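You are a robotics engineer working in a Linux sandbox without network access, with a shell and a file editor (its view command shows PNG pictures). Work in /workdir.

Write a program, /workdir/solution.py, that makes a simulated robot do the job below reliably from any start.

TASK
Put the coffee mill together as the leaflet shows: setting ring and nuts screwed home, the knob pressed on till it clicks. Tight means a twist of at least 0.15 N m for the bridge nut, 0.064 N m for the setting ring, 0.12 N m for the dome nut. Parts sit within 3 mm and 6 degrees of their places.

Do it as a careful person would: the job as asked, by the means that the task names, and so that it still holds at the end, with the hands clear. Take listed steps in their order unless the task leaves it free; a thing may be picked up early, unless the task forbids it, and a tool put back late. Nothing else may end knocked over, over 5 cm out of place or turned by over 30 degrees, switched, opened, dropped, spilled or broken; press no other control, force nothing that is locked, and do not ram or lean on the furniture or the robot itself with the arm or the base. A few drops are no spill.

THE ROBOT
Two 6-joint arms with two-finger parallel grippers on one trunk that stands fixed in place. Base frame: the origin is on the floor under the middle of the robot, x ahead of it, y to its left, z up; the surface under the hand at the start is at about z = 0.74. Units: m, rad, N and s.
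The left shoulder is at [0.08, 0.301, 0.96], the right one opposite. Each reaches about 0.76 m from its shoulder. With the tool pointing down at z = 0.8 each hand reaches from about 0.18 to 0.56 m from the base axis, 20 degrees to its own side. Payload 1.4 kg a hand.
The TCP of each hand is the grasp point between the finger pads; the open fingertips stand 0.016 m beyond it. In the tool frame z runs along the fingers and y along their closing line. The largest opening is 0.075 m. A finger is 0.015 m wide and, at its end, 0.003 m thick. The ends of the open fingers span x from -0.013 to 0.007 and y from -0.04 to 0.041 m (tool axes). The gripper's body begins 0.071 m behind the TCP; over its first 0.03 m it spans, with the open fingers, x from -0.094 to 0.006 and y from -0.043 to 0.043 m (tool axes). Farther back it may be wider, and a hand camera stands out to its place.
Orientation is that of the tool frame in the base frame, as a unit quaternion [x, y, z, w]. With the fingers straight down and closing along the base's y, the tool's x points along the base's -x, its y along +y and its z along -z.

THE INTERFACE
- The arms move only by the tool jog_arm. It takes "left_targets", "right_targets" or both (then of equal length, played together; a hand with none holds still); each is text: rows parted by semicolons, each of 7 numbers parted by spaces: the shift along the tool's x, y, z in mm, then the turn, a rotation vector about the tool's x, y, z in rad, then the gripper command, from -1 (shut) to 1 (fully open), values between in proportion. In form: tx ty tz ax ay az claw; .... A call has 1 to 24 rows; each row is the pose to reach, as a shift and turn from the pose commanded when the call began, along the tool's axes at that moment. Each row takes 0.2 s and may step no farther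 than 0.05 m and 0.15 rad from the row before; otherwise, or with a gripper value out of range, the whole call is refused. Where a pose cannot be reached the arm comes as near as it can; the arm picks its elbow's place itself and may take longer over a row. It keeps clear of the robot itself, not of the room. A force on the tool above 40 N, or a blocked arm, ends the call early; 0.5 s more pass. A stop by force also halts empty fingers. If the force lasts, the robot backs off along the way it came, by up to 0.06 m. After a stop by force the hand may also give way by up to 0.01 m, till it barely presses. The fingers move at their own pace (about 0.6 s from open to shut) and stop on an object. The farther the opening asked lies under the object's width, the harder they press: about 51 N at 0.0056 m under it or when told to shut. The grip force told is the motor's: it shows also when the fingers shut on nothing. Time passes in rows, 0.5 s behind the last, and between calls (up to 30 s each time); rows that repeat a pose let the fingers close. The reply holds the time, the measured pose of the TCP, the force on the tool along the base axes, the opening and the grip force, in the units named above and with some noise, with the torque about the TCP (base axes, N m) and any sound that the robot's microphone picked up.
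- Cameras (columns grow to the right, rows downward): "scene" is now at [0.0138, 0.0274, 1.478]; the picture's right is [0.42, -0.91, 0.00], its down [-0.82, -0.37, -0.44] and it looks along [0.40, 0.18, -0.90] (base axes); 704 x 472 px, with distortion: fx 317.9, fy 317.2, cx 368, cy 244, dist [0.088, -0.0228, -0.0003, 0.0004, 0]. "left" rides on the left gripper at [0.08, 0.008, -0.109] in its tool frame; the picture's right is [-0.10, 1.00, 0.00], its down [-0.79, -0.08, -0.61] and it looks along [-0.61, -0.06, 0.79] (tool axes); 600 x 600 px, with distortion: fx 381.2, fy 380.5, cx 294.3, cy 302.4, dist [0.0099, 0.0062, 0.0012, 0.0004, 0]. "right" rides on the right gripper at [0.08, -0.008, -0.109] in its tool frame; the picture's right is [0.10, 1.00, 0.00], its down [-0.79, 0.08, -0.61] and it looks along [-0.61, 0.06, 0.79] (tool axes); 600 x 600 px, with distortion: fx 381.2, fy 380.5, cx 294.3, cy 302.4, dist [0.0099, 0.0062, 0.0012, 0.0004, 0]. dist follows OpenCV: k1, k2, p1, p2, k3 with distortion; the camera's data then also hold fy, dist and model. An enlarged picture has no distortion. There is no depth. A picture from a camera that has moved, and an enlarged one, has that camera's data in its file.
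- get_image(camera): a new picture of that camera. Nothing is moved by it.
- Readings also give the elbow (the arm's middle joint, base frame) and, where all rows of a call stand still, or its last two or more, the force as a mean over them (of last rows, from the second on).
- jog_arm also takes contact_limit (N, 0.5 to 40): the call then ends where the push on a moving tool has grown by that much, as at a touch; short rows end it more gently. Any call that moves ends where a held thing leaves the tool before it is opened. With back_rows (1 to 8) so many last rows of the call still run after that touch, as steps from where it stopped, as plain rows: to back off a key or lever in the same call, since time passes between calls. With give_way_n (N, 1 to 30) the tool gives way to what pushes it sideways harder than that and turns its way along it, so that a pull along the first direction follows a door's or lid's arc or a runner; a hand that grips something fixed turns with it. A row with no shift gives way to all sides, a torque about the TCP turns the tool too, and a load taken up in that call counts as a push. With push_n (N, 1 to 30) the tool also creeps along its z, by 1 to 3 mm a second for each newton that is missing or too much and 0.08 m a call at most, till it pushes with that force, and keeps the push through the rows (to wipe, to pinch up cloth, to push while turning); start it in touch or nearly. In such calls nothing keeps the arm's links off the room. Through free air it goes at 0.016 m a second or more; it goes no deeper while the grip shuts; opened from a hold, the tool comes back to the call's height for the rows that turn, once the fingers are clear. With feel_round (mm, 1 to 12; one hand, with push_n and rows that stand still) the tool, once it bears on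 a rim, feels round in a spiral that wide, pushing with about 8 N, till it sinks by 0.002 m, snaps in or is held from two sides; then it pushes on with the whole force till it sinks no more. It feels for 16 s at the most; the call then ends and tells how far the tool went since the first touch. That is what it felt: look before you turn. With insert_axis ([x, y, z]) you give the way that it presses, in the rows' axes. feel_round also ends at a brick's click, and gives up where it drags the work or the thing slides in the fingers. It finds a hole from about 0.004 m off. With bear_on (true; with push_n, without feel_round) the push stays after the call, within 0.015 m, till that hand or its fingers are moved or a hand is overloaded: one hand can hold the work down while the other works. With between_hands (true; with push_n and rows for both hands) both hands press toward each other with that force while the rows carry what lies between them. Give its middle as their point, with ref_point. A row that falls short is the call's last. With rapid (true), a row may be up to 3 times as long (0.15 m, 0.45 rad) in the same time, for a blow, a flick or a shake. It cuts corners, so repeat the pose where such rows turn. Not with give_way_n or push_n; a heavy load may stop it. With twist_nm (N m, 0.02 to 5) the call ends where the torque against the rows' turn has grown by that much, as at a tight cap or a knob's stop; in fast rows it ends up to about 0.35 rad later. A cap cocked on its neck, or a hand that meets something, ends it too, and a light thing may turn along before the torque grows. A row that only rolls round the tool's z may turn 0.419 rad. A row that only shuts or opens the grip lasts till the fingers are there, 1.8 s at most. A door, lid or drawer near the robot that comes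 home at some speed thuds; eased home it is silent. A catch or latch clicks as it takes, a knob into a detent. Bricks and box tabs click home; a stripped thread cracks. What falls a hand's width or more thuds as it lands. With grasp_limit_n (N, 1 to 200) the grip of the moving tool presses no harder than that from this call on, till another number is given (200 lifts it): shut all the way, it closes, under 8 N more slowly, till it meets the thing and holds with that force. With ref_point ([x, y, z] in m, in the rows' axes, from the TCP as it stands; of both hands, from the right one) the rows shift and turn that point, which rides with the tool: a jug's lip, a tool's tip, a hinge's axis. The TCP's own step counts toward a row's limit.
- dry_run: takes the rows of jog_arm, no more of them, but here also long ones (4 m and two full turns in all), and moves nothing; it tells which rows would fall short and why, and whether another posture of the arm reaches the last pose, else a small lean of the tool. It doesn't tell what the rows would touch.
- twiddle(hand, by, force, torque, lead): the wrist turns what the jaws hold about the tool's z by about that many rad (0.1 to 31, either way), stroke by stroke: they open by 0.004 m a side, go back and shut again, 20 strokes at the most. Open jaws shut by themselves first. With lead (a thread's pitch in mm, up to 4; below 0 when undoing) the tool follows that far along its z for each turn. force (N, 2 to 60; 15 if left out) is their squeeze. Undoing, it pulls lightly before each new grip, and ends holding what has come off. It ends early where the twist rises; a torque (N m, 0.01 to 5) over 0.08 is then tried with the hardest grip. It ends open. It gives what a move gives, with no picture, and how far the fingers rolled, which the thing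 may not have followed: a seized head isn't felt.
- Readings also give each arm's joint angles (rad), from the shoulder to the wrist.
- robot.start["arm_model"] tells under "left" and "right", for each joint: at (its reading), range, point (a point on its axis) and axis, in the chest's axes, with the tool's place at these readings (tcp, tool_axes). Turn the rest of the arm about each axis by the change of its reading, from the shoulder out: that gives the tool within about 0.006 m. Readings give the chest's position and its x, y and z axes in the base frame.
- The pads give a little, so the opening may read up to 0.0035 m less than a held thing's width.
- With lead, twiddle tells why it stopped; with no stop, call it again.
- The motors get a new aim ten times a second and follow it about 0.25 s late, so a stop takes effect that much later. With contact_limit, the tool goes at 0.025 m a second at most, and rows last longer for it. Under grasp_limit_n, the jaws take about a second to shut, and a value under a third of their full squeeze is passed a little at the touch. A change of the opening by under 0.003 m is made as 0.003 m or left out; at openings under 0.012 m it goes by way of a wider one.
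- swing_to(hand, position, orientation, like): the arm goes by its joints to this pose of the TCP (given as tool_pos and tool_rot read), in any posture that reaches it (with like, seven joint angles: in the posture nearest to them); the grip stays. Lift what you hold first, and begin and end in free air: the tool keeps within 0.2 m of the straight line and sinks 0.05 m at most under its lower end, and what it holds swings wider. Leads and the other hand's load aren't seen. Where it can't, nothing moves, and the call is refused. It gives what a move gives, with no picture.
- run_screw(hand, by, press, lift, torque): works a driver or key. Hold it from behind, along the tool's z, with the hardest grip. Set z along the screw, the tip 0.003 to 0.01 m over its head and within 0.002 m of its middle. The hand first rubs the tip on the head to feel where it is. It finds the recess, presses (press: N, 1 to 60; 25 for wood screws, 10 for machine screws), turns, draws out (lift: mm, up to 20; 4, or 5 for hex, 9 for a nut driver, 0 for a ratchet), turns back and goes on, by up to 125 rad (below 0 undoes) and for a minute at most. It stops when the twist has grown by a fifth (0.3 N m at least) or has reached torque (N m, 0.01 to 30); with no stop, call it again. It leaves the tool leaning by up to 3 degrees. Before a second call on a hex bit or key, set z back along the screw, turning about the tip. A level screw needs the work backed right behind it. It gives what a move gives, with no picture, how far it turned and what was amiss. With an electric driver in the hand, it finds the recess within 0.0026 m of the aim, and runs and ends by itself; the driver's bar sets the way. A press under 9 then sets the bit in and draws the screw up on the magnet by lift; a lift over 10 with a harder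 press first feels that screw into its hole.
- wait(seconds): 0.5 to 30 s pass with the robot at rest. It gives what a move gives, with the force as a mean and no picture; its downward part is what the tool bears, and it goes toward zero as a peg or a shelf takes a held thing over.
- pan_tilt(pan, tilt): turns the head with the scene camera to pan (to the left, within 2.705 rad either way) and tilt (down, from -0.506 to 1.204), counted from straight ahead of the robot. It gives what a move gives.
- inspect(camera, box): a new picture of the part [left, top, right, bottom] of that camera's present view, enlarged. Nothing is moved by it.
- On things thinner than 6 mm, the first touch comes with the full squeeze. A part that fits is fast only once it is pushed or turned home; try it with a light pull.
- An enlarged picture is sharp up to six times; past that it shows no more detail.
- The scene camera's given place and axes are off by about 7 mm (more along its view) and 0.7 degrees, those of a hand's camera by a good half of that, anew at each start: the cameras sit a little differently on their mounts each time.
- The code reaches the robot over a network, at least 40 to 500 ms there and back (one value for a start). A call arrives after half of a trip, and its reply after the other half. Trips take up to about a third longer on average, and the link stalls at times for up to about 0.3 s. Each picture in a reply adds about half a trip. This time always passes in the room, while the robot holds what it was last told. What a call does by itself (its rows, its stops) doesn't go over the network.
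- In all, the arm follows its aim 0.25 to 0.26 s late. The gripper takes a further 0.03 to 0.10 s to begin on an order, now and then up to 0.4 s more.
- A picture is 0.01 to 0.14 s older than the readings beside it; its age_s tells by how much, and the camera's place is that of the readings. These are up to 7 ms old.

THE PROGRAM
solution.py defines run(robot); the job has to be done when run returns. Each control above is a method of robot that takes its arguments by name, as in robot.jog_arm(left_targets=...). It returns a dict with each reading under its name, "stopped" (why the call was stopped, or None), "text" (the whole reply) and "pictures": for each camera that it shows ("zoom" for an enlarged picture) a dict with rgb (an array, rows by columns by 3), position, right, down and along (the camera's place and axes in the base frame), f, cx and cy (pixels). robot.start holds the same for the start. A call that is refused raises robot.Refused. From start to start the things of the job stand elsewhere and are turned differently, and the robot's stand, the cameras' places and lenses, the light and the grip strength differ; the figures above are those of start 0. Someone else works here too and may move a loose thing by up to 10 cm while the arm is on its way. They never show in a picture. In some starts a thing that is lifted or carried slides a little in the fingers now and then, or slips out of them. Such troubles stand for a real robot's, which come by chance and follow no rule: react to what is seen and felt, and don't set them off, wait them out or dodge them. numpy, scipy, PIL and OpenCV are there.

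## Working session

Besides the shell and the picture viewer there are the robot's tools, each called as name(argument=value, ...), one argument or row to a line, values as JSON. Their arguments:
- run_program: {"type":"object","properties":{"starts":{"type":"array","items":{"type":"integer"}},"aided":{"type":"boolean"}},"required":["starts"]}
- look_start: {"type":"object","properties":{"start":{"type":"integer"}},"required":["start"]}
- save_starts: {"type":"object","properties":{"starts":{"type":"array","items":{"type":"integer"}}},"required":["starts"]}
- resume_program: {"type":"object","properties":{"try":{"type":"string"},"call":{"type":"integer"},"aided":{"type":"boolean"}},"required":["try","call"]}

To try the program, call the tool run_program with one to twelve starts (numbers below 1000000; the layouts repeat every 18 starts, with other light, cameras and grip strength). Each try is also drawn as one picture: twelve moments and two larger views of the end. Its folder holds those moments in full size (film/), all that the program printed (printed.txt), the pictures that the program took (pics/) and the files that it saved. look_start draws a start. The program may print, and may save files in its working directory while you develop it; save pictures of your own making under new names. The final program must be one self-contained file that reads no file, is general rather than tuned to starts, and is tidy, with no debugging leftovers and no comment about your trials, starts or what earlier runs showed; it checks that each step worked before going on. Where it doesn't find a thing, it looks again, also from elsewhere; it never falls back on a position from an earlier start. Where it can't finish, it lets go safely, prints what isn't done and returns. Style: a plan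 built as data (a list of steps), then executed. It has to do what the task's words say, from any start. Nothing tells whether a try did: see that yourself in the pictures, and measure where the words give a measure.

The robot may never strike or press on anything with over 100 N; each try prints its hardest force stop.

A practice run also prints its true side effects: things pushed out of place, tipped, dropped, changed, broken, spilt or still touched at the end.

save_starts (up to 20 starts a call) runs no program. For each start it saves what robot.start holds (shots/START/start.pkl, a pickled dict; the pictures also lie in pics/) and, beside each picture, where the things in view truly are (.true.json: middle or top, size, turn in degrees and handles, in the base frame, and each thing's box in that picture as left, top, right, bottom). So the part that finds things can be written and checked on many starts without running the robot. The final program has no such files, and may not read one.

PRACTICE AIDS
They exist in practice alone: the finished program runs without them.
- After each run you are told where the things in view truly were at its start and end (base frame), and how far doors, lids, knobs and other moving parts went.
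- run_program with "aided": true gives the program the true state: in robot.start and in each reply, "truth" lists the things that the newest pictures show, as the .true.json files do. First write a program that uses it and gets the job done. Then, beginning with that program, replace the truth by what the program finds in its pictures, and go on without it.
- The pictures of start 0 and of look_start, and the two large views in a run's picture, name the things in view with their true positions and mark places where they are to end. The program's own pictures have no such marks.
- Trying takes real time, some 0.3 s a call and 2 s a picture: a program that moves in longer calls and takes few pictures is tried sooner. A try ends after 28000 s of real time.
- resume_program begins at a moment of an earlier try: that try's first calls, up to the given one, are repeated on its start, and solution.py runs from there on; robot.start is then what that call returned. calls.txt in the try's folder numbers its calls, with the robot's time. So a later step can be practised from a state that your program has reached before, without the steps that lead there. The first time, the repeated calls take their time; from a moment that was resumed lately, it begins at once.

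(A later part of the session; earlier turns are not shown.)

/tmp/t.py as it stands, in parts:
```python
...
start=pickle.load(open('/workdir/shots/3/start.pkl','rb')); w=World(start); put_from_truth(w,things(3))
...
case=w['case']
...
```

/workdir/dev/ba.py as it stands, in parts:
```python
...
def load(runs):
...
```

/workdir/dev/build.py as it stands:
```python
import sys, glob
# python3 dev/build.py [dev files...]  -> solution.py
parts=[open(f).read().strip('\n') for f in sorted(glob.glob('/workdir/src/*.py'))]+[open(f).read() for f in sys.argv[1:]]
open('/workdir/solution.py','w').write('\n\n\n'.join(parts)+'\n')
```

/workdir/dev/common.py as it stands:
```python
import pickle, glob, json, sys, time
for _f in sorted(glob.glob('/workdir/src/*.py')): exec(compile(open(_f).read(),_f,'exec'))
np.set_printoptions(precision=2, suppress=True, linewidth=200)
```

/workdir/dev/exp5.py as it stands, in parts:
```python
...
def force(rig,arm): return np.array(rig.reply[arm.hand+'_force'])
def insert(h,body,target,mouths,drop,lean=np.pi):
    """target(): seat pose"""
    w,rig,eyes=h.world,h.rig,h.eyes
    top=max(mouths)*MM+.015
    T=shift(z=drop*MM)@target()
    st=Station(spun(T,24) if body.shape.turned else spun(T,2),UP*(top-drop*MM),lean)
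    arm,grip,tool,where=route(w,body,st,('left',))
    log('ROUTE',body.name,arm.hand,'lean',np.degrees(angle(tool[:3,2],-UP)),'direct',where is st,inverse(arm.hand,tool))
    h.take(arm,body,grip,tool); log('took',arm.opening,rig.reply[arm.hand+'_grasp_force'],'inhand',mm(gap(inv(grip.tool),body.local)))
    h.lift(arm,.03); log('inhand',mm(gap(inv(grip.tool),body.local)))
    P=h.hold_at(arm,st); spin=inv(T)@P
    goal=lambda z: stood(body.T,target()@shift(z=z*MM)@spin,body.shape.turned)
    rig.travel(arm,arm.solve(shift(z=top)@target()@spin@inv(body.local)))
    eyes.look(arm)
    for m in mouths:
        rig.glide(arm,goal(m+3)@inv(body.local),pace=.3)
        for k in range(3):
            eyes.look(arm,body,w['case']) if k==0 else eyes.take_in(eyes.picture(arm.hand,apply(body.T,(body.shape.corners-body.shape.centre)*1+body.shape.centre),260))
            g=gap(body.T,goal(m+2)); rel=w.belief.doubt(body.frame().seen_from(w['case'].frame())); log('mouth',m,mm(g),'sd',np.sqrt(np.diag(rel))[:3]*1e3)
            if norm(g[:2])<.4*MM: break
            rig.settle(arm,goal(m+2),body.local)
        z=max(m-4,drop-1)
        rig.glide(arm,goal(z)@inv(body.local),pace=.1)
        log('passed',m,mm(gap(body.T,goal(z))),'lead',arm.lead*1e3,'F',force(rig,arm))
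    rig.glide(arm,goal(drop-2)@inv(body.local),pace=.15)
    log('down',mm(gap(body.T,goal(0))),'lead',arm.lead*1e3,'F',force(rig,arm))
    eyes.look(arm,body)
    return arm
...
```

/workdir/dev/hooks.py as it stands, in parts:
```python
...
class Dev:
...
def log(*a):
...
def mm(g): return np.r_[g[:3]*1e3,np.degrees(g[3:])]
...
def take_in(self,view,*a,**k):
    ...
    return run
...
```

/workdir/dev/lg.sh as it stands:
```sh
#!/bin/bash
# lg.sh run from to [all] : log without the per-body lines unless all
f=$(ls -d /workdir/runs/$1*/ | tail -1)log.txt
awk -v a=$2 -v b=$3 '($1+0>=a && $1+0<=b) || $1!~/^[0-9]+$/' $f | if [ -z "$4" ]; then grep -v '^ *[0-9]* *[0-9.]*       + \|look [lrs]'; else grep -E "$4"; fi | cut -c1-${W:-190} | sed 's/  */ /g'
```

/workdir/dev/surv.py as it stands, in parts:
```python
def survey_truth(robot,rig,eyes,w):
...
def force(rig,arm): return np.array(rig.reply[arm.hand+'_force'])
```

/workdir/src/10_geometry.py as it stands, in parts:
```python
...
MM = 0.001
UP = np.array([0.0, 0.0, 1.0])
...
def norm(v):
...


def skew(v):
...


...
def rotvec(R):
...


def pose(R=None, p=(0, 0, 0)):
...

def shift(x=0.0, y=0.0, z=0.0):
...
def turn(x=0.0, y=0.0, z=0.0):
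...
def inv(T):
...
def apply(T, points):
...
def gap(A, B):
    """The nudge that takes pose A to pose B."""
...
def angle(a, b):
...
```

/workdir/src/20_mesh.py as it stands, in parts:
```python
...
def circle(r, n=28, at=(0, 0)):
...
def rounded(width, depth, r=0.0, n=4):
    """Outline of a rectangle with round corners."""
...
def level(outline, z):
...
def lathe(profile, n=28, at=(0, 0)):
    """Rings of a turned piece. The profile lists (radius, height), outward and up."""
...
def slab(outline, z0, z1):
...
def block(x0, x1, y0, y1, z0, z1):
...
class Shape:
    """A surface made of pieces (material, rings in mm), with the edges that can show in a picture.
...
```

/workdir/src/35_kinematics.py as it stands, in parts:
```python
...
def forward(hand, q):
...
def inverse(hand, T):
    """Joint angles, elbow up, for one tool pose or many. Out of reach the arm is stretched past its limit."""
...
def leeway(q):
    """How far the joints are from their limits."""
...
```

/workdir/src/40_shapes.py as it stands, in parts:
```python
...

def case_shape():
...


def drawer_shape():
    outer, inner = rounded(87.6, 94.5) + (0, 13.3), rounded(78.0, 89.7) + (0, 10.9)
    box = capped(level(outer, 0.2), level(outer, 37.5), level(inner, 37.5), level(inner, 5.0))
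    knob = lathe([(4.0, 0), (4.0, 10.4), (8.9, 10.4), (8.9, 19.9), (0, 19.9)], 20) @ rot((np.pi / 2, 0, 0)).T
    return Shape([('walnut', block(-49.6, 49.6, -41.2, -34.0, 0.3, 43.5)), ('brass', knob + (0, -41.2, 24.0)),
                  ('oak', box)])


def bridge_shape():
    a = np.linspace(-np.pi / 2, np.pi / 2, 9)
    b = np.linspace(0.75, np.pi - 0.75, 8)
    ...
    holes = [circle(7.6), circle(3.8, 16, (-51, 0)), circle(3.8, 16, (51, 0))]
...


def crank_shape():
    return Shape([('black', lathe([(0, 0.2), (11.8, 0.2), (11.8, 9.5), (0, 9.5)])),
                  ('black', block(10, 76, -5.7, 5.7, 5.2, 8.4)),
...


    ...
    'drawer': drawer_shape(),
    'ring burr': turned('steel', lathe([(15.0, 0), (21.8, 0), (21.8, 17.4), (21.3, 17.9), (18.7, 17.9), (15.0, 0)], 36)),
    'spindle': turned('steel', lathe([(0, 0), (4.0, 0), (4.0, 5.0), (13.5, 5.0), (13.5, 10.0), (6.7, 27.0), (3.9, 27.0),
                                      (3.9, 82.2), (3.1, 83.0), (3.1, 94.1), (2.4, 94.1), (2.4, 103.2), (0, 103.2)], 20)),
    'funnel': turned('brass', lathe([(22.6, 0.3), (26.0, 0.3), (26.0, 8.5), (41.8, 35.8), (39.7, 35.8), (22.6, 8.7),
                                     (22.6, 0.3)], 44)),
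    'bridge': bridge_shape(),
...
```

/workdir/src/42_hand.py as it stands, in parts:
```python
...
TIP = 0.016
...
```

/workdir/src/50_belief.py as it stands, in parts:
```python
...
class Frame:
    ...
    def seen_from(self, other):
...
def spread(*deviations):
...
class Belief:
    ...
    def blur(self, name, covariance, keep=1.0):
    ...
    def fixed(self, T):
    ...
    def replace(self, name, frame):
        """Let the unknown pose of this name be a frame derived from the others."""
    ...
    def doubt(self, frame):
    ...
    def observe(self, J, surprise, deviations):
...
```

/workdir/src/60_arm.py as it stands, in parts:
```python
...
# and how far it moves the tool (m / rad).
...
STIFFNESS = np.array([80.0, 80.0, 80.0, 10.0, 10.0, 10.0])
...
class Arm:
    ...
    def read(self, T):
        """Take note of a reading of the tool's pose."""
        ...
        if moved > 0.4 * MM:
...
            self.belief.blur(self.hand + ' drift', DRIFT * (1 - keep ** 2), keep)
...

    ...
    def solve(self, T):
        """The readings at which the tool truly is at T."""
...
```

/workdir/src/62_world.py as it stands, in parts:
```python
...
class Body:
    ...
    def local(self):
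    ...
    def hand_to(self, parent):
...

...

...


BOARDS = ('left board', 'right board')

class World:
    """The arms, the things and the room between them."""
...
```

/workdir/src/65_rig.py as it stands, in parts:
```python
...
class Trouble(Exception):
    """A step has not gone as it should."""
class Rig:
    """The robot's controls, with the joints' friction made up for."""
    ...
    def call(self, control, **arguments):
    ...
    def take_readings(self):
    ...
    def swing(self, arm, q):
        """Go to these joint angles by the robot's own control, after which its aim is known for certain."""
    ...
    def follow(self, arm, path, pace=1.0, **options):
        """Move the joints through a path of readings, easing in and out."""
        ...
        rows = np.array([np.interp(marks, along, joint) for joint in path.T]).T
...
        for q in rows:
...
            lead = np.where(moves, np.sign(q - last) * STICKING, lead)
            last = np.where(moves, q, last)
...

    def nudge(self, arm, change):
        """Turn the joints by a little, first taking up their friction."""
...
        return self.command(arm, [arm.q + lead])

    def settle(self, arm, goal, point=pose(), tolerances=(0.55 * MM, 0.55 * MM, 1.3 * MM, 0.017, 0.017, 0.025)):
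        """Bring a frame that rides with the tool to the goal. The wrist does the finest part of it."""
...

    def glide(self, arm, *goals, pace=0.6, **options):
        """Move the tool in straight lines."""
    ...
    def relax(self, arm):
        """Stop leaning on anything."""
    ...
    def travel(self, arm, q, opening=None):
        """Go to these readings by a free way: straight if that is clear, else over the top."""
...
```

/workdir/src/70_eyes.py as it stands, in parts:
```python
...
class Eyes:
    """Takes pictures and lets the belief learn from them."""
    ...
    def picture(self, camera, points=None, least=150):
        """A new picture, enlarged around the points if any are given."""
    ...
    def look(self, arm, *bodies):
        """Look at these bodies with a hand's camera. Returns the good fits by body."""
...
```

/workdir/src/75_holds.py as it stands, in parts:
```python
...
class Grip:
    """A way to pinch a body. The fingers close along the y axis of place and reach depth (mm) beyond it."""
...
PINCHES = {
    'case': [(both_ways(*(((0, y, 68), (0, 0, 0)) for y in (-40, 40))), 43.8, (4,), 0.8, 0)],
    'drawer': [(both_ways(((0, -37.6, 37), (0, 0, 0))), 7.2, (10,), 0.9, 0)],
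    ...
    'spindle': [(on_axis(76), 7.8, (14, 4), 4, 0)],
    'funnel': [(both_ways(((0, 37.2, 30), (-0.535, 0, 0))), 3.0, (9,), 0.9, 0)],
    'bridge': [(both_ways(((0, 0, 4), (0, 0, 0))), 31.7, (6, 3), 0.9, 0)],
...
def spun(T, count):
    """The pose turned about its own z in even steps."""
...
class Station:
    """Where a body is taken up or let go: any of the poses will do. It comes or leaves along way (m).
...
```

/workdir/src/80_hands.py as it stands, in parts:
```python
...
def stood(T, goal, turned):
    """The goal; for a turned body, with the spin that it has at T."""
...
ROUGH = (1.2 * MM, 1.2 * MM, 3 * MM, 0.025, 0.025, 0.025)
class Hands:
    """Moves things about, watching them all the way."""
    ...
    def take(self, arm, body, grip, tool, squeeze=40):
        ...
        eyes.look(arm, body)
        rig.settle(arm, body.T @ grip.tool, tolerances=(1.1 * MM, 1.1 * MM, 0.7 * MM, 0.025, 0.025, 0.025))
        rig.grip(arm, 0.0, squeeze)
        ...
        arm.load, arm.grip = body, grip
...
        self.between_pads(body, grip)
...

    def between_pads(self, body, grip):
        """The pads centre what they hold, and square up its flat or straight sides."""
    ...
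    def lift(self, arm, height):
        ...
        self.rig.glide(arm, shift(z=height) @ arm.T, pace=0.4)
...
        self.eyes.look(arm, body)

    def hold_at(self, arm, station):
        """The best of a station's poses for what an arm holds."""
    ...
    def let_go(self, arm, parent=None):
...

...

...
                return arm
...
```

```bash
cd /workdir && python3 - <<'E'
s=open('src/40_shapes.py').read()
a=s.index("def case_shape"); b=s.index("def drawer_shape")
s=s[:a]+'''def case_shape():
    plate, hole, seat = rounded(123.7, 123.7, 6.0, 7), circle(17.5), circle(22.4)
    top = [level(hole, 57.8), level(plate, 57.8), level(plate, 71.8), level(seat, 71.9), level(seat, 61.9),
           level(hole, 61.9), level(hole, 57.8)]
    pillars = [('brass', lathe([(5.7, 71.8), (5.7, 108.1), (0, 108.1)], 20, (x, 0))) for x in (-51, 51)]
    studs = [('steel', lathe([(2.7, 108.1), (2.7, 127.3), (1.9, 128.4), (0, 128.4)], 16, (x, 0))) for x in (-51, 51)]
    wood = [slab(rounded(126.6, 126.6, 1.0), 2.6, 9.8), block(-54.6, -45.4, -54.6, 54.6, 9.8, 57.8),
            block(45.4, 54.6, -54.6, 54.6, 9.8, 57.8), block(-45.4, 45.4, 45.4, 54.5, 9.8, 57.8), np.array(top)]
    bar = ('black', block(-45, 45, -8.8, 8.8, 53, 57.7))
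    return Shape([('walnut', piece) for piece in wood] + pillars + studs + [bar], [level(circle(4.7), 57.8)])


'''+s[b:]
a=s.index("    arms = [slab(np.vstack([half[:10]"); b=s.index("def crank_shape")
s=s[:a]+'''    return Shape([('black', slab(np.vstack([half, -half]), 0.5, 7.7))], [level(hole, 7.7) for hole in holes])


'''+s[b:]
s=s.replace("lathe([(15.0, 0), (21.9, 0), (21.9, 17.0), (21.0, 18.0), (18.7, 18.0), (15.0, 0)], 36)","lathe([(15.0, 0), (21.8, 0), (21.8, 17.4), (21.3, 17.9), (18.7, 17.9), (15.0, 0)], 36)")
s=s.replace("""(13.4, 5.0), (13.4, 9.0), (6.7, 26.8), (3.9, 26.8),
                                      (3.9, 83.0), (3.3, 84.0), (3.3, 93.8), (2.3, 93.8), (2.3, 103.0), (0, 103.0)]""","""(13.5, 5.0), (13.5, 10.0), (6.7, 27.0), (3.9, 27.0),
                                      (3.9, 82.2), (3.1, 83.0), (3.1, 94.1), (2.4, 94.1), (2.4, 103.2), (0, 103.2)]""")
s=s.replace("""[(22.4, 0), (25.0, 0), (25.0, 7.5), (41.7, 36.0), (39.6, 36.0), (22.4, 7.0),
                                     (22.4, 0)]""","""[(22.6, 0.3), (26.0, 0.3), (26.0, 8.5), (41.8, 35.8), (39.7, 35.8), (22.6, 8.7),
                                     (22.6, 0.3)]""")
open('src/40_shapes.py','w').write(s)

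s=open('src/60_arm.py').read()
s=s.replace("STICKING = np.array([3.0, 14.0, 9.0, 6.5, 6.5, 7.0]) * 1e-3","STICKING = np.array([3.8, 13.0, 7.5, 4.5, 6.3, 6.8]) * 1e-3")
s=s.replace("keep = np.exp(-moved / 0.12 - 0.03)","keep = np.exp(-moved / 0.12 - 0.1)")
open('src/60_arm.py','w').write(s)
s=open('src/65_rig.py').read()
s=s.replace("np.sign(q - last) * STICKING * 0.85, lead)","np.sign(q - last) * STICKING, lead)")
s=s.replace("aims, lead, last = [], np.clip(arm.lead, -STICKING, STICKING), arm.q","aims, lead, last = [], np.clip(arm.lead, -STICKING / 2, STICKING / 2), arm.q")
s=s.replace("moves = np.abs(q - last) > 0.0012","moves = np.abs(q - last) > 0.0018")
s=s.replace('''        way = np.sign(change) * (np.abs(change) > 0.0005)
        lead = np.where(way, way * np.maximum(way * arm.lead, 0.7 * STICKING) + change, arm.lead)
''','''        way = np.sign(change) * (np.abs(change) > 0.001)
        lead = np.where(way, way * np.maximum(way * arm.lead, 0.7 * STICKING) + 0.8 * change,
                        np.clip(arm.lead, -STICKING / 2, STICKING / 2))
''')
s=s.replace("tolerances=(0.35 * MM, 0.35 * MM, 1.0 * MM, 0.012, 0.012, 0.012)","tolerances=(0.55 * MM, 0.55 * MM, 1.3 * MM, 0.017, 0.017, 0.025)")
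open('src/65_rig.py','w').write(s)
s=open('src/75_holds.py').read()
s=s.replace("((0, y, 66), (0, 0, 0))","((0, y, 68), (0, 0, 0))").replace("(0, 37.0, 30), (-0.535, 0, 0))), 2.0","(0, 37.2, 30), (-0.535, 0, 0))), 3.0")
open('src/75_holds.py','w').write(s)

s=open('src/62_world.py').read()
a=s.index("    def unsettle"); b=s.index("BOARDS = (")
s=s[:a]+'''    def unsettle(self, shifts, turns, about=None):
        """It may have moved by about this much (m, rad) along its parent's axes, turning about a point of its own."""
        arm = np.eye(6)
        arm[:3, 3:] = skew(self.local[:3, :3] @ (self.shape.centre if about is None else about))
        self.belief.blur(self.name, arm @ spread(np.broadcast_to(shifts, 3), np.broadcast_to(turns, 3)) @ arm.T)

    def level_at(self, height, deviation=0.2 * MM):
        """It is known to stand upright at this height within its parent."""
        frame = self.belief.follow(self.belief.fixed(pose()), self.name)
        self.belief.observe(frame.J[2:5], np.r_[height - frame.T[2, 3], rotvec(swing(frame.T[:3, 2], UP))[:2]],
                            (deviation, 0.004, 0.004))


'''+s[b:]
open('src/62_world.py','w').write(s)

s=open('src/80_hands.py').read()
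s=s.replace("""        body.unsettle((0.3 * MM, 1.5 * MM, 0.3 * MM), (0.04, 0.012, 0.04))
        self.between_pads(body, grip)
""","""        body.unsettle((0.3 * MM, 1.5 * MM, 0.3 * MM), (0.04, 0.012, 0.04), grip.place[:3, 3])
        self.between_pads(body, grip)
        if body.kind == 'funnel':
            body.unsettle(0.5 * MM, 0.1, grip.place[:3, 3])
""")
s=s.replace("        body.unsettle(0.2 * MM, 0.01)\n","        body.unsettle(0.2 * MM, 0.015, arm.grip.place[:3, 3])\n")
s=s.replace("tolerances=(0.8 * MM, 0.8 * MM, 0.5 * MM, 0.02, 0.02, 0.02)","tolerances=(1.1 * MM, 1.1 * MM, 0.7 * MM, 0.025, 0.025, 0.025)")
s+='''
    def put_down(self, arm, station):
        rig, body = self.rig, arm.load
        goal = self.hold_at(arm, station)
        rig.travel(arm, arm.solve(shift(*station.way) @ goal @ inv(body.local)))
        self.eyes.look(arm)
        for height, pace in ((0.004, 0.4), (-0.002, 0.15)):
            rig.glide(arm, shift(z=height) @ goal @ inv(body.local), pace=pace)
        self.let_go(arm)
        if goal[2, 2] > 0.99 and body.kind != 'crank':
            body.level_at(goal[2, 3])

    def fetch(self, body, station):
        """Get hold of a body in a way that will do at the station, changing hands or grips if need be."""
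        for _ in range(5):
            arm, grip, tool, stop = route(self.world, body, station)
            self.take(arm, body, grip, tool)
            self.lift(arm, 0.025)
            if stop is station:
                return arm
            self.put_down(arm, stop)
        raise Trouble(f'no good hold on the {body.name}')
'''
open('src/80_hands.py','w').write(s)

s=open('dev/hooks.py').read()
s+='''def checkpoint(w,eyes,extra=None):
    os.makedirs('ck',exist_ok=True); nm=lambda p: None if p is None else getattr(p,'hand',None) or p.name
    pickle.dump(dict(n=Dev.n,values=w.belief.values,slots=w.belief.slots,P=w.belief.P,bodies={b.name:(b.known,nm(b.parent)) for b in w.bodies.values()},
        arms={h:dict({k:getattr(a,k) for k in('q','aim','lead','opening','asked','mount')},load=nm(a.load),grip=a.grip and a.grip.__dict__) for h,a in w.arms.items()},
        whole={c:{k:x for k,x in v.__dict__.items() if k not in('rgb','tone','traces','cases')} for c,v in eyes.whole.items()},extra=extra),open(f'ck/{Dev.n}.pkl','wb')); log('CHECKPOINT',Dev.n,extra)
def restore(robot,path):
    d=pickle.load(open(path,'rb')); real=robot.start; robot.start=pickle.load(open('/workdir/shots/0/start.pkl','rb')); Dev.n=d['n']
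    w=Dev.world=World(robot.start); rig=Rig(robot,w); eyes=Eyes(rig); robot.start=rig.reply=real
    w.belief.values,w.belief.slots,w.belief.P=d['values'],d['slots'],d['P']; get=lambda n: None if n is None else w.arms.get(n) or w[n]
    for n,(k,p) in d['bodies'].items(): w[n].known,w[n].parent=k,get(p)
    for h,a in d['arms'].items():
        w.arms[h].__dict__.update(a); w.arms[h].load=get(a['load'])
        if a['grip']: g=w.arms[h].grip=Grip.__new__(Grip); g.__dict__.update(a['grip'])
    for c,v in d['whole'].items(): eyes.whole[c].__dict__.update(v)
    return w,rig,eyes,d['extra']
_route=route
def route(world,body,goal,*a,**k):
    t=time.process_time(); r=_route(world,body,goal,*a,**k); arm,grip,tool,stop=r
    log('ROUTE',body.name,arm.hand,f'lean {np.degrees(angle(tool[:3,2],-UP)):.0f}','direct' if stop is goal else stop.poses[0][:3,3],inverse(arm.hand,tool),f'{time.process_time()-t:.1f}s'); return r
_take_body=Hands.take
def take(self,arm,body,grip,*a,**k):
    _take_body(self,arm,body,grip,*a,**k); log('took',body.name,arm.opening,self.rig.reply[arm.hand+'_grasp_force'],mm(gap(inv(grip.tool),body.local)).round(1))
Hands.take=take
'''
open('dev/hooks.py','w').write(s)
s=open('dev/exp5.py').read()
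open('dev/surv.py','w').write(s[:s.index('def insert')])
E
cat > dev/exp7.py <<'E'
def tr(kind): return [(t['centre'],t['yaw'],t['tilt']) for t in Dev.truth.get(kind,[]) if t['n']>Dev.n-4]
def insert(h,body,guide,x,seat,mouths,drop,lean=1.0,stop=False):
    w,rig,eyes=h.world,h.rig,h.eyes; case=w['case']
    def target(z):
        if guide=='case': return case.T@shift(x*MM,0,z*MM)
        G=w[guide].T; return G@shift(z=(case.T[2,3]+z*MM-G[2,3])/G[2,2])
    T=case.T@shift(x*MM,0,(seat+drop)*MM)
    st=Station(spun(T,24 if body.shape.turned else 2 if body.kind=='bridge' else 1),UP*(max(mouths)+14-seat-drop)*MM,lean)
    arm=h.fetch(body,st)
    P=h.hold_at(arm,st); spin=inv(T)@P
    goal=lambda z: stood(body.T,target(z),True) if body.shape.turned else pose((case.T@spin)[:3,:3],target(z)[:3,3])
    rig.travel(arm,arm.solve(shift(*st.way)@P@inv(body.local)))
    eyes.look(arm)
    for m in mouths:
      for peck in range(5):
        rig.glide(arm,goal(m+2.5)@inv(body.local),pace=.3)
        for k in range(3):
            eyes.take_in(eyes.picture(arm.hand,apply(body.T,body.shape.corners),300))
            g=gap(body.T,goal(m+2.5)); rel=w.belief.doubt(body.frame().seen_from(w[guide].frame())); log('mouth',m,mm(g).round(1),'sd',np.sqrt(np.diag(rel))[:3]*1e3)
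            if norm(g[:2])<.6*MM: break
            rig.settle(arm,goal(m+2.5),body.local)
        z=max(m-6,seat+drop-3)
        rig.glide(arm,goal(z)@inv(body.local),pace=.1)
        g=gap(body.T,goal(m)); log('passed',m,mm(g).round(1),'lead',(arm.lead*1e3).round(0),'F',force(rig,arm))
        if g[2]>1.8*MM or stop and m==mouths[-1]: break
    if not stop:
        rig.glide(arm,goal(seat+drop-2)@inv(body.local),pace=.15)
        log('down',mm(gap(body.T,goal(seat))).round(1),'lead',(arm.lead*1e3).round(0),'F',force(rig,arm))
        eyes.look(arm,body); h.let_go(arm,case); log('SEATED',body.name,mm(gap(body.T,goal(seat))).round(1),tr(body.kind))
        if abs(body.local[2,3]-seat*MM)<2*MM: body.level_at(seat*MM,.3*MM)
    else: eyes.look(arm,body); log('ON',tr(body.kind))
    return arm
def twid(h,arm,body,**k):
    z=arm.T[2,3]; r=h.rig.call('twiddle',hand=arm.hand,**k); arm.aim=forward(arm.hand,arm.q); h.rig.take_readings()
    log('TW',k,r['text'][:400].replace('\n',' / '),'dz',(arm.T[2,3]-z)*1e3,'open',arm.opening); h.eyes.picture(arm.hand,apply(body.T,body.shape.corners),300); log(tr(body.kind))
E
cat > dev/exp7a.py <<'E'
@guarded
def run(robot):
    w=Dev.world=World(robot.start); rig=Rig(robot,w); eyes=Eyes(rig); h=Hands(rig,eyes)
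    survey_truth(robot,rig,eyes,w)
    insert(h,w['ring burr'],'case',0,62,(72,),0)
    insert(h,w['spindle'],'case',0,53,(58,),0)
    insert(h,w['funnel'],'ring burr',0,72,(157,80),0)
    insert(h,w['bridge'],'case',0,108,(157,128.4),0)
    checkpoint(w,eyes)
    insert(h,w['bush'],'spindle',0,110,(156.5,147,136,116),0)
    checkpoint(w,eyes)
    body=w['bridge nut 1']; arm=insert(h,body,'case',51,116,(128.4,),9,.05,True)
    checkpoint(w,eyes)
    for k in range(3): twid(h,arm,body,by=12,lead=1.0,torque=.2)
E
python3 dev/build.py dev/hooks.py dev/surv.py dev/exp7.py dev/exp7a.py && python3 /tmp/t.py 2>&1 | tail -3
```

```text
setting ring right lean 0.00011459665254114654 direct False [ 0.45 -0.03  0.74] [ 0.17  1.23  0.77  1.13 -0.   -1.03] 0.4
dome nut right lean 10.000000000649905 direct False [ 0.28 -0.09  0.75] [ 0.76  0.39  2.39  0.52  0.09 -0.52] 1.2
[-0.7   0.41  1.99  0.62  0.12  0.76] 10.000000000649868
```

run_program(
  starts=[14],
  aided=true,
)

```text
start 14: the program ran to its end; ended at 422 s after 254 calls; force stops 0; side effects: mill nut0 is still touched; picture: runs/015_start14/film.png
truly, at the start (base frame, m): mill case middle [0.307, 0.142, 0.804], turned -108.0 degrees; grounds drawer middle [0.404, 0.56, 0.77], turned 150.0 degrees; ring burr middle [0.45, 0.431, 0.759], turned -123.0 degrees; burr spindle middle [0.344, 0.369, 0.802], turned -119.0 degrees; mill funnel middle [0.271, 0.476, 0.768], turned -90.0 degrees; bearing bridge middle [0.289, 0.338, 0.763], turned -90.0 degrees; spindle bush middle [0.475, -0.077, 0.757], turned -106.0 degrees; thrust washer middle [0.454, -0.152, 0.76], turned -106.0 degrees; lock washer middle [0.39, -0.054, 0.76], turned -106.0 degrees; mill crank middle [0.359, -0.167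, 0.772], turned -106.0 degrees; bridge nut middle [0.228, 0.398, 0.755], turned -27.0 degrees; setting ring middle [0.413, -0.2, 0.754], turned 130.0 degrees; dome nut middle [0.263, -0.094, 0.758], turned 11.0 degrees; crank knob middle [0.318, -0.106, 0.762], turned 146.0 degrees; burr parts board middle [0.355, 0.4, 0.749], turned -90.0 degrees; crank parts board middle [0.361, -0.141, 0.752], turned -106.0 degrees
truly, at the end (base frame, m): mill case middle [0.307, 0.142, 0.804], turned -108.0 degrees; ring burr middle [0.307, 0.142, 0.811], turned -137.0 degrees; burr spindle middle [0.307, 0.142, 0.845], turned -62.0 degrees; mill funnel middle [0.307, 0.142, 0.83], turned -154.0 degrees; bearing bridge middle [0.308, 0.142, 0.852], turned -108.0 degrees; spindle bush middle [0.308, 0.142, 0.857], turned -137.0 degrees; thrust washer middle [0.454, -0.152, 0.76], turned -106.0 degrees; lock washer middle [0.39, -0.054, 0.76], turned -106.0 degrees; mill crank middle [0.358, -0.167, 0.772], turned -106.0 degrees; bridge nut middle [0.292, 0.093, 0.867], turned 107.0 degrees; setting ring middle [0.413, -0.2, 0.754], turned 130.0 degrees; dome nut middle [0.263, -0.094, 0.758], turned 11.0 degrees; crank knob middle [0.318, -0.106, 0.762], turned 146.0 degrees; crank parts board middle [0.361, -0.141, 0.752], turned -106.0 degrees; burr parts board middle [0.355, 0.4, 0.749], turned -90.0 degrees; mill leaflet middle [0.685, 0.101, 0.873], turned -88.0 degrees
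254 cpu 29 t 421.5
```

```bash
cd /workdir && W=150 dev/lg.sh 015 20 240 'mouth|passed|SEATED|down|took|ROUTE|CHECK|  - ' | cut -d' ' -f2,4- | head -80;  W=900 dev/lg.sh 015 235 300 | tail -22
```

```text
30 took ring burr 0.0433 34.3 [ 0.1 0. -0.2 -0. 0.2 -0. ]
35 - dome nut n 55 q0.32 s 0.1 mv [ 0.9 -0.2 -0.6 -0.1 0. -0.1] err 0.0 0.0 0.0 tilt 0.0/0
37 mouth 72 [ 2.9 -1.8 0.9 -0.5 -0.4 0. ] sd [0.26 0.11 0.37]
40 mouth 72 [ 0.1 1.3 0.1 -0.1 -0.1 0. ] sd [0.23 0.1 0.35]
47 mouth 72 [ 0.1 -0.5 -0.4 -0.2 -0.2 0. ] sd [0.23 0.09 0.34]
48 passed 72 [ 0.4 -0.5 5.7 -0.1 -0. 0. ] lead [ 3. 14. 5. -6. -3. 4.] F [-0.2 -0.4 -0.2]
49 down [ 0.3 -0.6 -0.7 -0.1 -0.1 0. ] lead [ 2. 19. 10. -16. -3. 3.] F [-1.3 -1. 3.3]
53 SEATED ring burr [ 0.2 -0.5 -0.6 -0. 0.1 -0. ] [([0.307, 0.143, 0.811], -138.0, 0)]
53 ROUTE spindle left lean 0 direct [0.09 0.24 2.2 0.7 0. 1.64] 0.0s
55 - ring burr n 36 q0.24 s 0.8 mv [ 0.1 -0.4 1.1 0.3 -0. -0. ] err -0.2 -0.9 -1.3 tilt 0.0/0
57 - left board n154 q0.32 s 0.3 mv [-0. -0. 0. -0. 0. -0.1] err -0.5 0.5 0.7 tilt 0.0/0 yaw -0.1
59 - left board n152 q0.30 s 0.4 mv [ 0.1 0. 0. -0. 0. -0.1] err -0.5 0.5 0.7 tilt 0.0/0 yaw -0.1
63 - left board n112 q0.31 s 1.9 mv [ 0.4 -0.1 -0.1 -0.1 0. -0.1] err -0.5 0.5 0.7 tilt 0.0/0 yaw -0.0
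65 took spindle 0.007 43.3 [ 1. -0. 0.1 0. -0.1 -0. ]
67 - left board n142 q0.37 s 0.3 mv [ 0. -0.1 0.6 -0.1 -0.1 -0. ] err -0.5 0.4 0.7 tilt 0.0/0 yaw -0.1
72 mouth 58 [ 0.8 0.2 0.4 -0.1 -0.5 0. ] sd [0.13 0.23 0.55]
76 mouth 58 [ 0.2 0.4 1.1 -0.1 -0.4 0. ] sd [0.11 0.22 0.53]
77 passed 58 [ 0.7 0.9 4.6 0. -0. 0. ] lead [ 1. 6. 11. -8. -7. -0.] F [ 2.7 -1.4 3. ]
78 down [ 0.2 0.3 -0.2 0.1 -0.1 -0. ] lead [ 2. 16. 13. -13. -5. 6.] F [-0.7 -0.4 2.3]
82 SEATED spindle [ 0.3 0.1 0.1 -0. -0.2 0. ] [([0.307, 0.142, 0.845], -63.0, 0)]
82 ROUTE funnel left lean 32 direct [1.01 0.67 1.84 0.88 0.51 0.77] 0.2s
93 took funnel 0.0029 34.7 [ 1. -0.1 -1.2 0. 0.3 -0. ]
98 - bush n 31 q0.20 s 0.9 mv [-1.8 -1.6 0.2 0.2 -0.2 0.1] err 0.2 -0.3 -0.0 tilt 0.0/0
100 mouth 157 [ 1.8 -1.7 1.4 -0.2 -0.3 0. ] sd [0.38 0.27 0.4 ]
103 mouth 157 [-0.1 -0.1 -0. -0.2 0.1 -0. ] sd [0.35 0.26 0.39]
104 passed 157 [ 0.4 -1.4 6.1 -0.4 -0.3 0. ] lead [ -1. 8. 12. -12. 11. 7.] F [ 0.5 -0.6 0.6]
106 mouth 80 [ 1.6 -0.9 1.9 -0.4 -0.4 0. ] sd [0.3 0.09 0.24]
113 mouth 80 [ 0.5 0.1 1.2 0.2 -0.2 0. ] sd [0.28 0.08 0.22]
114 passed 80 [ 0.8 -0.5 6.1 0.1 -0.3 0. ] lead [-3. 10. 7. -8. -7. -7.] F [-4. 0.5 0.2]
115 down [-0.2 0.3 0.2 0.2 0.1 -0. ] lead [-4. 16. 10. -9. -8. -9.] F [ 1.4 -0.9 2.2]
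119 SEATED funnel [ 0.2 -0.1 -0.5 -0.2 0.1 -0. ] [([0.306, 0.143, 0.83], -154.0, 0)]
119 ROUTE bridge left lean 0 direct [-0.03 0.23 2.52 0.39 0. 1.54] 0.0s
131 took bridge 0.031 35.3 [ 0.8 -0. -0.8 0. 0.2 0.1]
137 mouth 157 [ 1.3 -0.9 1.7 -0.2 -0.6 0.1] sd [0.22 0.17 0.39]
140 mouth 157 [ 0.6 0.3 0.3 0. -0.2 0.1] sd [0.2 0.16 0.37]
143 mouth 157 [ 0.7 0. 0.9 -0. -0.1 -0.2] sd [0.19 0.16 0.35]
145 passed 157 [ 1.3 -1. 7.2 -0.3 -0.4 0.1] lead [ 2. 9. 4. -7. -3. 3.] F [-0.6 -0.2 -0.8]
147 mouth 128.4 [ 0.9 -0.5 1.6 -0.3 -0.5 -0. ] sd [0.16 0.09 0.29]
150 mouth 128.4 [ 0.5 -0.3 0.5 0.1 -0.1 0. ] sd [0.15 0.09 0.28]
151 mouth 128.4 [ 0.5 -0.3 0.5 0.1 -0.2 0. ] sd [0.13 0.08 0.24]
152 passed 128.4 [-0.5 -0.3 6.9 -0.1 -0.2 -0.1] lead [ 1. 5. 10. -6. -7. -7.] F [ 0.4 -0.6 -0.5]
153 down [ 0.1 0.1 -0.2 -0.2 -0.2 -0. ] lead [ -1. 10. 18. -19. -3. -6.] F [-0.2 0. 2.8]
157 SEATED bridge [-0.2 -0.9 -0.9 -0. 0.1 0.1] [([0.307, 0.143, 0.852], -108.0, 0)]
157 CHECKPOINT 157 None
157 ROUTE bush right lean 20 direct [ 0.45 0.97 1.21 0.98 -0.35 -1.63] 0.6s
176 took bush 0.0208 34.1 [ 1. -0. 1.3 0. -0. 0. ]
183 mouth 156.5 [ 0.4 1.7 5.1 0.7 0. -0. ] sd [0.35 0.53 0.47]
186 mouth 156.5 [ 0.6 -1. 0.4 -0.2 0. 0. ] sd [0.31 0.48 0.42]
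189 mouth 156.5 [ 1.1 -0.4 0.2 -0.1 -0.1 -0. ] sd [0.28 0.44 0.39]
197 passed 156.5 [ 0.9 0.4 5.5 0.4 -0.1 -0. ] lead [ -0. -19. 20. -18. 1. -4.] F [3.4 3.4 0.5]
199 mouth 147 [ 0.4 0.7 1.7 0.2 0. -0. ] sd [0.26 0.4 0.36]
203 mouth 147 [ 0.5 -0.5 -0.2 -0.1 -0.1 -0. ] sd [0.24 0.38 0.34]
204 mouth 147 [ 0.5 -0.5 -0.3 -0.1 -0.1 -0. ] sd [0.23 0.35 0.31]
205 passed 147 [ 1.5 2.5 12.7 0.8 -0.4 -0. ] lead [ -2. -16. -6. 0. 1. 2.] F [3.7 7.4 0.1]
207 mouth 136 [ 0.2 -0.1 2.3 0.1 -0.1 -0. ] sd [0.22 0.34 0.3 ]
208 passed 136 [ 0.6 0.9 6.4 0.4 -0.3 -0. ] lead [ -1. -17. 16. -16. 1. 1.] F [4.3 6.7 1. ]
210 mouth 116 [ 0.3 0.5 2.2 0.1 -0.2 -0. ] sd [0.21 0.32 0.28]
211 passed 116 [-0.2 0.9 5.2 0.1 -0.1 -0. ] lead [ -1. -8. 12. -12. 2. 1.] F [0.4 1.6 0.1]
212 down [-0.2 0.5 -0.2 0. -0.1 -0. ] lead [ -1. -6. 13. -13. 1. 1.] F [1.4 4.5 1.9]
213 - left board n 49 q0.29 s 0.5 mv [-0.1 0.1 -0. -0. -0. -0. ] err -0.2 0.0 0.1 tilt 0.1/0 yaw -0.1
216 - left board n 80 q0.38 s 0.6 mv [ 0.1 0.2 -0.3 -0.1 0. 0.1] err -0.2 0.0 0.1 tilt 0.1/0 yaw -0.1
216 SEATED bush [-0. -0. -0.4 -1. -0.1 0. ] [([0.307, 0.142, 0.857], -137.0, 0)]
216 CHECKPOINT 216 None
216 ROUTE bridge nut 1 left lean 0 direct [ 0.71 0.22 2.57 0.35 -0. -0.91] 0.1s
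233 took bridge nut 1 0.0181 34.7 [ 0.3 0. -0.1 -0. 0.1 0. ]
235 - left board n 47 q0.33 s 0.9 mv [ 0.5 0.4 0.3 -0. 0.2 -0.2] err -0.1 0.0 0.1 tilt 0.1/0 yaw -0.1
240 mouth 128.4 [ 1.1 -0.6 1.2 -0. -0.6 0. ] sd [0.15 0.36 0.53]
 235 333.0 - left board n 47 q0.33 s 0.9 mv [ 0.5 0.4 0.3 -0. 0.2 -0.2] err -0.1 0.0 0.1 tilt 0.1/0 yaw -0.1
 240 345.3 mouth 128.4 [ 1.1 -0.6 1.2 -0. -0.6 0. ] sd [0.15 0.36 0.53]
 245 350.6 settle True 5 [ 1.1 -0.6 1.2 -0. -0.6 0. ] -> [-0.2 0.1 0.9 -0.1 -0.3 0. ]
 246 350.6 mouth 128.4 [ 0.1 0.3 0.7 0.1 -0.2 0. ] sd [0.14 0.34 0.49]
 247 353.1 passed 128.4 [-0.6 -0.2 5.7 0.1 -0. 0. ] lead [-3. 12. 9. -5. -7. -2.] F [ 1.5 -0.4 4.5]
 248 353.1 ON [([0.291, 0.094, 0.868], -121.0, 0), ([0.184, 0.483, 0.745], 69.0, 0)]
 248 353.1 CHECKPOINT 248 None
 249 381.7 twiddle {'stopped': 'the arm has no room for the strokes', 'fingers rolled': 2.496, 'strokes': 5}
 249 381.7 TW {'by': 12, 'lead': 1.0, 'torque': 0.2} t: 381.7 / left_tool_pos: [0.2847, 0.0848, 0.8756] / left_tool_rot: [0.994, 0.107, -0.01, 0.0] / left_force: [1.1, -0.1, 0.7] / left_ft_torque: [-0.01, 0.05, 0.01] / left_width: 0.0193 / left_grasp_force: 10.3 / left_joint angles: [0.88, 0.159, 0.0, 2.077, 0.918, 1.552, -2.047] / left_elbow: [0.099, 0.253, 1.221] / right_tool_pos: [0.0751, -0.5222, 0.9933] / right_tool_rot: [0.683, 0.729, -0.029, 0.031] / right_force: dz -6.1322200989731845 open 0.0193
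 250 381.7 [([0.291, 0.093, 0.867], 104.0, 0), ([0.184, 0.483, 0.745], 69.0, 0)]
 251 418.9 twiddle {'stopped': 'the grip shut on nothing', 'fingers rolled': 0.035, 'strokes': 2}
 251 418.9 TW {'by': 12, 'lead': 1.0, 'torque': 0.2} t: 418.9 / left_tool_pos: [0.2738, 0.0821, 0.8675] / left_tool_rot: [0.995, 0.094, -0.027, -0.003] / left_force: [-0.4, -0.4, 0.7] / left_mean force: [0.58, -1.23, 1.04] / left_ft_torque: [0.03, 0.01, -0.03] / left_width: 0.0 / left_grasp_force: 0.0 / left_joint angles: [0.899, 0.169, 0.0, 2.096, 0.909, 1.529, -2.056] / left_elbow: [0.1, 0.25, 1.2201] / right_tool_pos: [0.0751, -0.5222, 0.9933] / right_tool_rot: [0.683 dz -8.32434060981746 open 0.0
 252 418.9 [([0.292, 0.093, 0.867], 107.0, 0), ([0.184, 0.483, 0.745], 69.0, 0)]
 253 421.5 twiddle {'stopped': 'the jaws are shut, and hold nothing', 'fingers rolled': 0.0, 'strokes': 0}
 253 421.5 TW {'by': 12, 'lead': 1.0, 'torque': 0.2} t: 421.5 / left_tool_pos: [0.2738, 0.0821, 0.8675] / left_tool_rot: [0.995, 0.094, -0.027, -0.003] / left_force: [0.6, -1.6, 1.3] / left_mean force: [0.36, -1.43, 1.07] / left_ft_torque: [0.06, -0.02, 0.05] / left_width: 0.0 / left_grasp_force: 0.6 / left_joint angles: [0.899, 0.169, 0.0, 2.096, 0.909, 1.529, -2.056] / left_elbow: [0.1, 0.25, 1.2201] / right_tool_pos: [0.0751, -0.5222, 0.9933] / right_tool_rot: [0.683, dz -0.11150435253193258 open 0.0
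 254 421.5 [([0.292, 0.093, 0.867], 107.0, 0), ([0.184, 0.483, 0.745], 69.0, 0)]
 254 421.5 cpu 29 t 421.5
```

```bash
cd /workdir
cat > dev/exp8.py <<'E'
def roll_range(arm,T):
    """angles about tool z (from T) that are reachable, contiguous"""
    a=np.arange(-6.3,6.3,.05); q=inverse(arm.hand,np.array([T@turn(z=x) for x in a])); ok=leeway(q)>.14
    i=j=np.abs(a).argmin()
    while ok[i-1]: i-=1
    while ok[j+1]: j+=1
    return a[i],a[j]
def stat(h,arm,body,tag):
    r=h.rig.reply; log(tag,'stop',r['stopped'],'Mz',r[arm.hand+'_ft_torque'][2],'F',force(h.rig,arm),'lead',(arm.lead*1e3).round(0),'q6',round(arm.q[5],3),'open',arm.opening,r[arm.hand+'_grasp_force'],{k:v for k,v in r.items() if 'sound' in k or 'hear' in k})
@guarded
def run(robot):
    w,rig,eyes,_=restore(robot,'/workdir/runs/015_start14/ck/248.pkl'); h=Hands(rig,eyes); arm=w.arms['left']; body=arm.load; case=w['case']
    body.hand_to(case); arm.load=None
    def centre(T): 
        p=apply(case.T,(.051,0,body.local[2,3]+.0017+TIP)); return pose(swing(T[:3,2],-UP)@T[:3,:3],p)
    def arc(T,a,b,drop): 
        n=int(abs(b-a)/1.0)+1; return [shift(z=-drop*k/n)@T@turn(z=a+(b-a)*k/n) for k in range(1,n+1)]
    for k in range(12):
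        rig.grip(arm,.028); T=centre(arm.T); lo,hi=roll_range(arm,T)
        rig.glide(arm,*arc(T,0,lo,0),pace=1.0); T=T@turn(z=lo)
        body.unsettle((.0001,.0001,.001),.002); eyes.take_in(eyes.picture(arm.hand,apply(body.T,body.shape.corners),300)); log('NUT',body.local[:3,3]*1e3,tr(body.kind)[:1],'range',hi-lo)
        T=centre(T); rig.settle(arm,T,tolerances=ROUGH); rig.grip(arm,0,8); stat(h,arm,body,'closed')
        ok=rig.glide(arm,*arc(T,0,hi-lo,(hi-lo)/6.28*.0015),pace=1.0,twist_nm=.08); stat(h,arm,body,'turned')
        if not ok: rig.relax(arm); eyes.picture(arm.hand,apply(body.T,body.shape.corners),300); log(tr(body.kind)[:1])
    checkpoint(w,eyes)
E
python3 dev/build.py dev/hooks.py dev/surv.py dev/exp7.py dev/exp8.py
```

```text
(no output)
```

resume_program(
  try="015_start14",
  call=248,
  aided=true,
)

```text
start 14: the program ran to its end; ended at 732 s after 94 calls; force stops 0; side effects: mill nut0 is still touched; picture: runs/016_start14/film.png
truly, at the start (base frame, m): mill case middle [0.307, 0.142, 0.804], turned -108.0 degrees; grounds drawer middle [0.404, 0.56, 0.77], turned 150.0 degrees; ring burr middle [0.45, 0.431, 0.759], turned -123.0 degrees; burr spindle middle [0.344, 0.369, 0.802], turned -119.0 degrees; mill funnel middle [0.271, 0.476, 0.768], turned -90.0 degrees; bearing bridge middle [0.289, 0.338, 0.763], turned -90.0 degrees; spindle bush middle [0.475, -0.077, 0.757], turned -106.0 degrees; thrust washer middle [0.454, -0.152, 0.76], turned -106.0 degrees; lock washer middle [0.39, -0.054, 0.76], turned -106.0 degrees; mill crank middle [0.359, -0.167, 0.772], turned -106.0 degrees; bridge nut middle [0.228, 0.398, 0.755], turned -27.0 degrees; setting ring middle [0.413, -0.2, 0.754],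 turned 130.0 degrees; dome nut middle [0.263, -0.094, 0.758], turned 11.0 degrees; crank knob middle [0.318, -0.106, 0.762], turned 146.0 degrees; burr parts board middle [0.355, 0.4, 0.749], turned -90.0 degrees; crank parts board middle [0.361, -0.141, 0.752], turned -106.0 degrees
truly, at the end (base frame, m): mill case middle [0.307, 0.142, 0.804], turned -108.0 degrees; ring burr middle [0.306, 0.142, 0.811], turned -137.0 degrees; burr spindle middle [0.306, 0.142, 0.845], turned -63.0 degrees; mill funnel middle [0.306, 0.142, 0.83], turned -154.0 degrees; bearing bridge middle [0.306, 0.142, 0.852], turned -109.0 degrees; spindle bush middle [0.306, 0.142, 0.857], turned -138.0 degrees; thrust washer middle [0.454, -0.152, 0.76], turned -106.0 degrees; lock washer middle [0.39, -0.054, 0.76], turned -106.0 degrees; mill crank middle [0.358, -0.167, 0.772], turned -106.0 degrees; bridge nut middle [0.291, 0.093, 0.862], turned -123.0 degrees; setting ring middle [0.413, -0.2, 0.754], turned 130.0 degrees; dome nut middle [0.263, -0.094, 0.758], turned 11.0 degrees; crank knob middle [0.318, -0.106, 0.762], turned 146.0 degrees; crank parts board middle [0.361, -0.141, 0.752], turned -106.0 degrees; burr parts board middle [0.355, 0.4, 0.749], turned -90.0 degrees; mill leaflet middle [0.685, 0.101, 0.873], turned -88.0 degrees
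342 cpu 6 t 731.5
```

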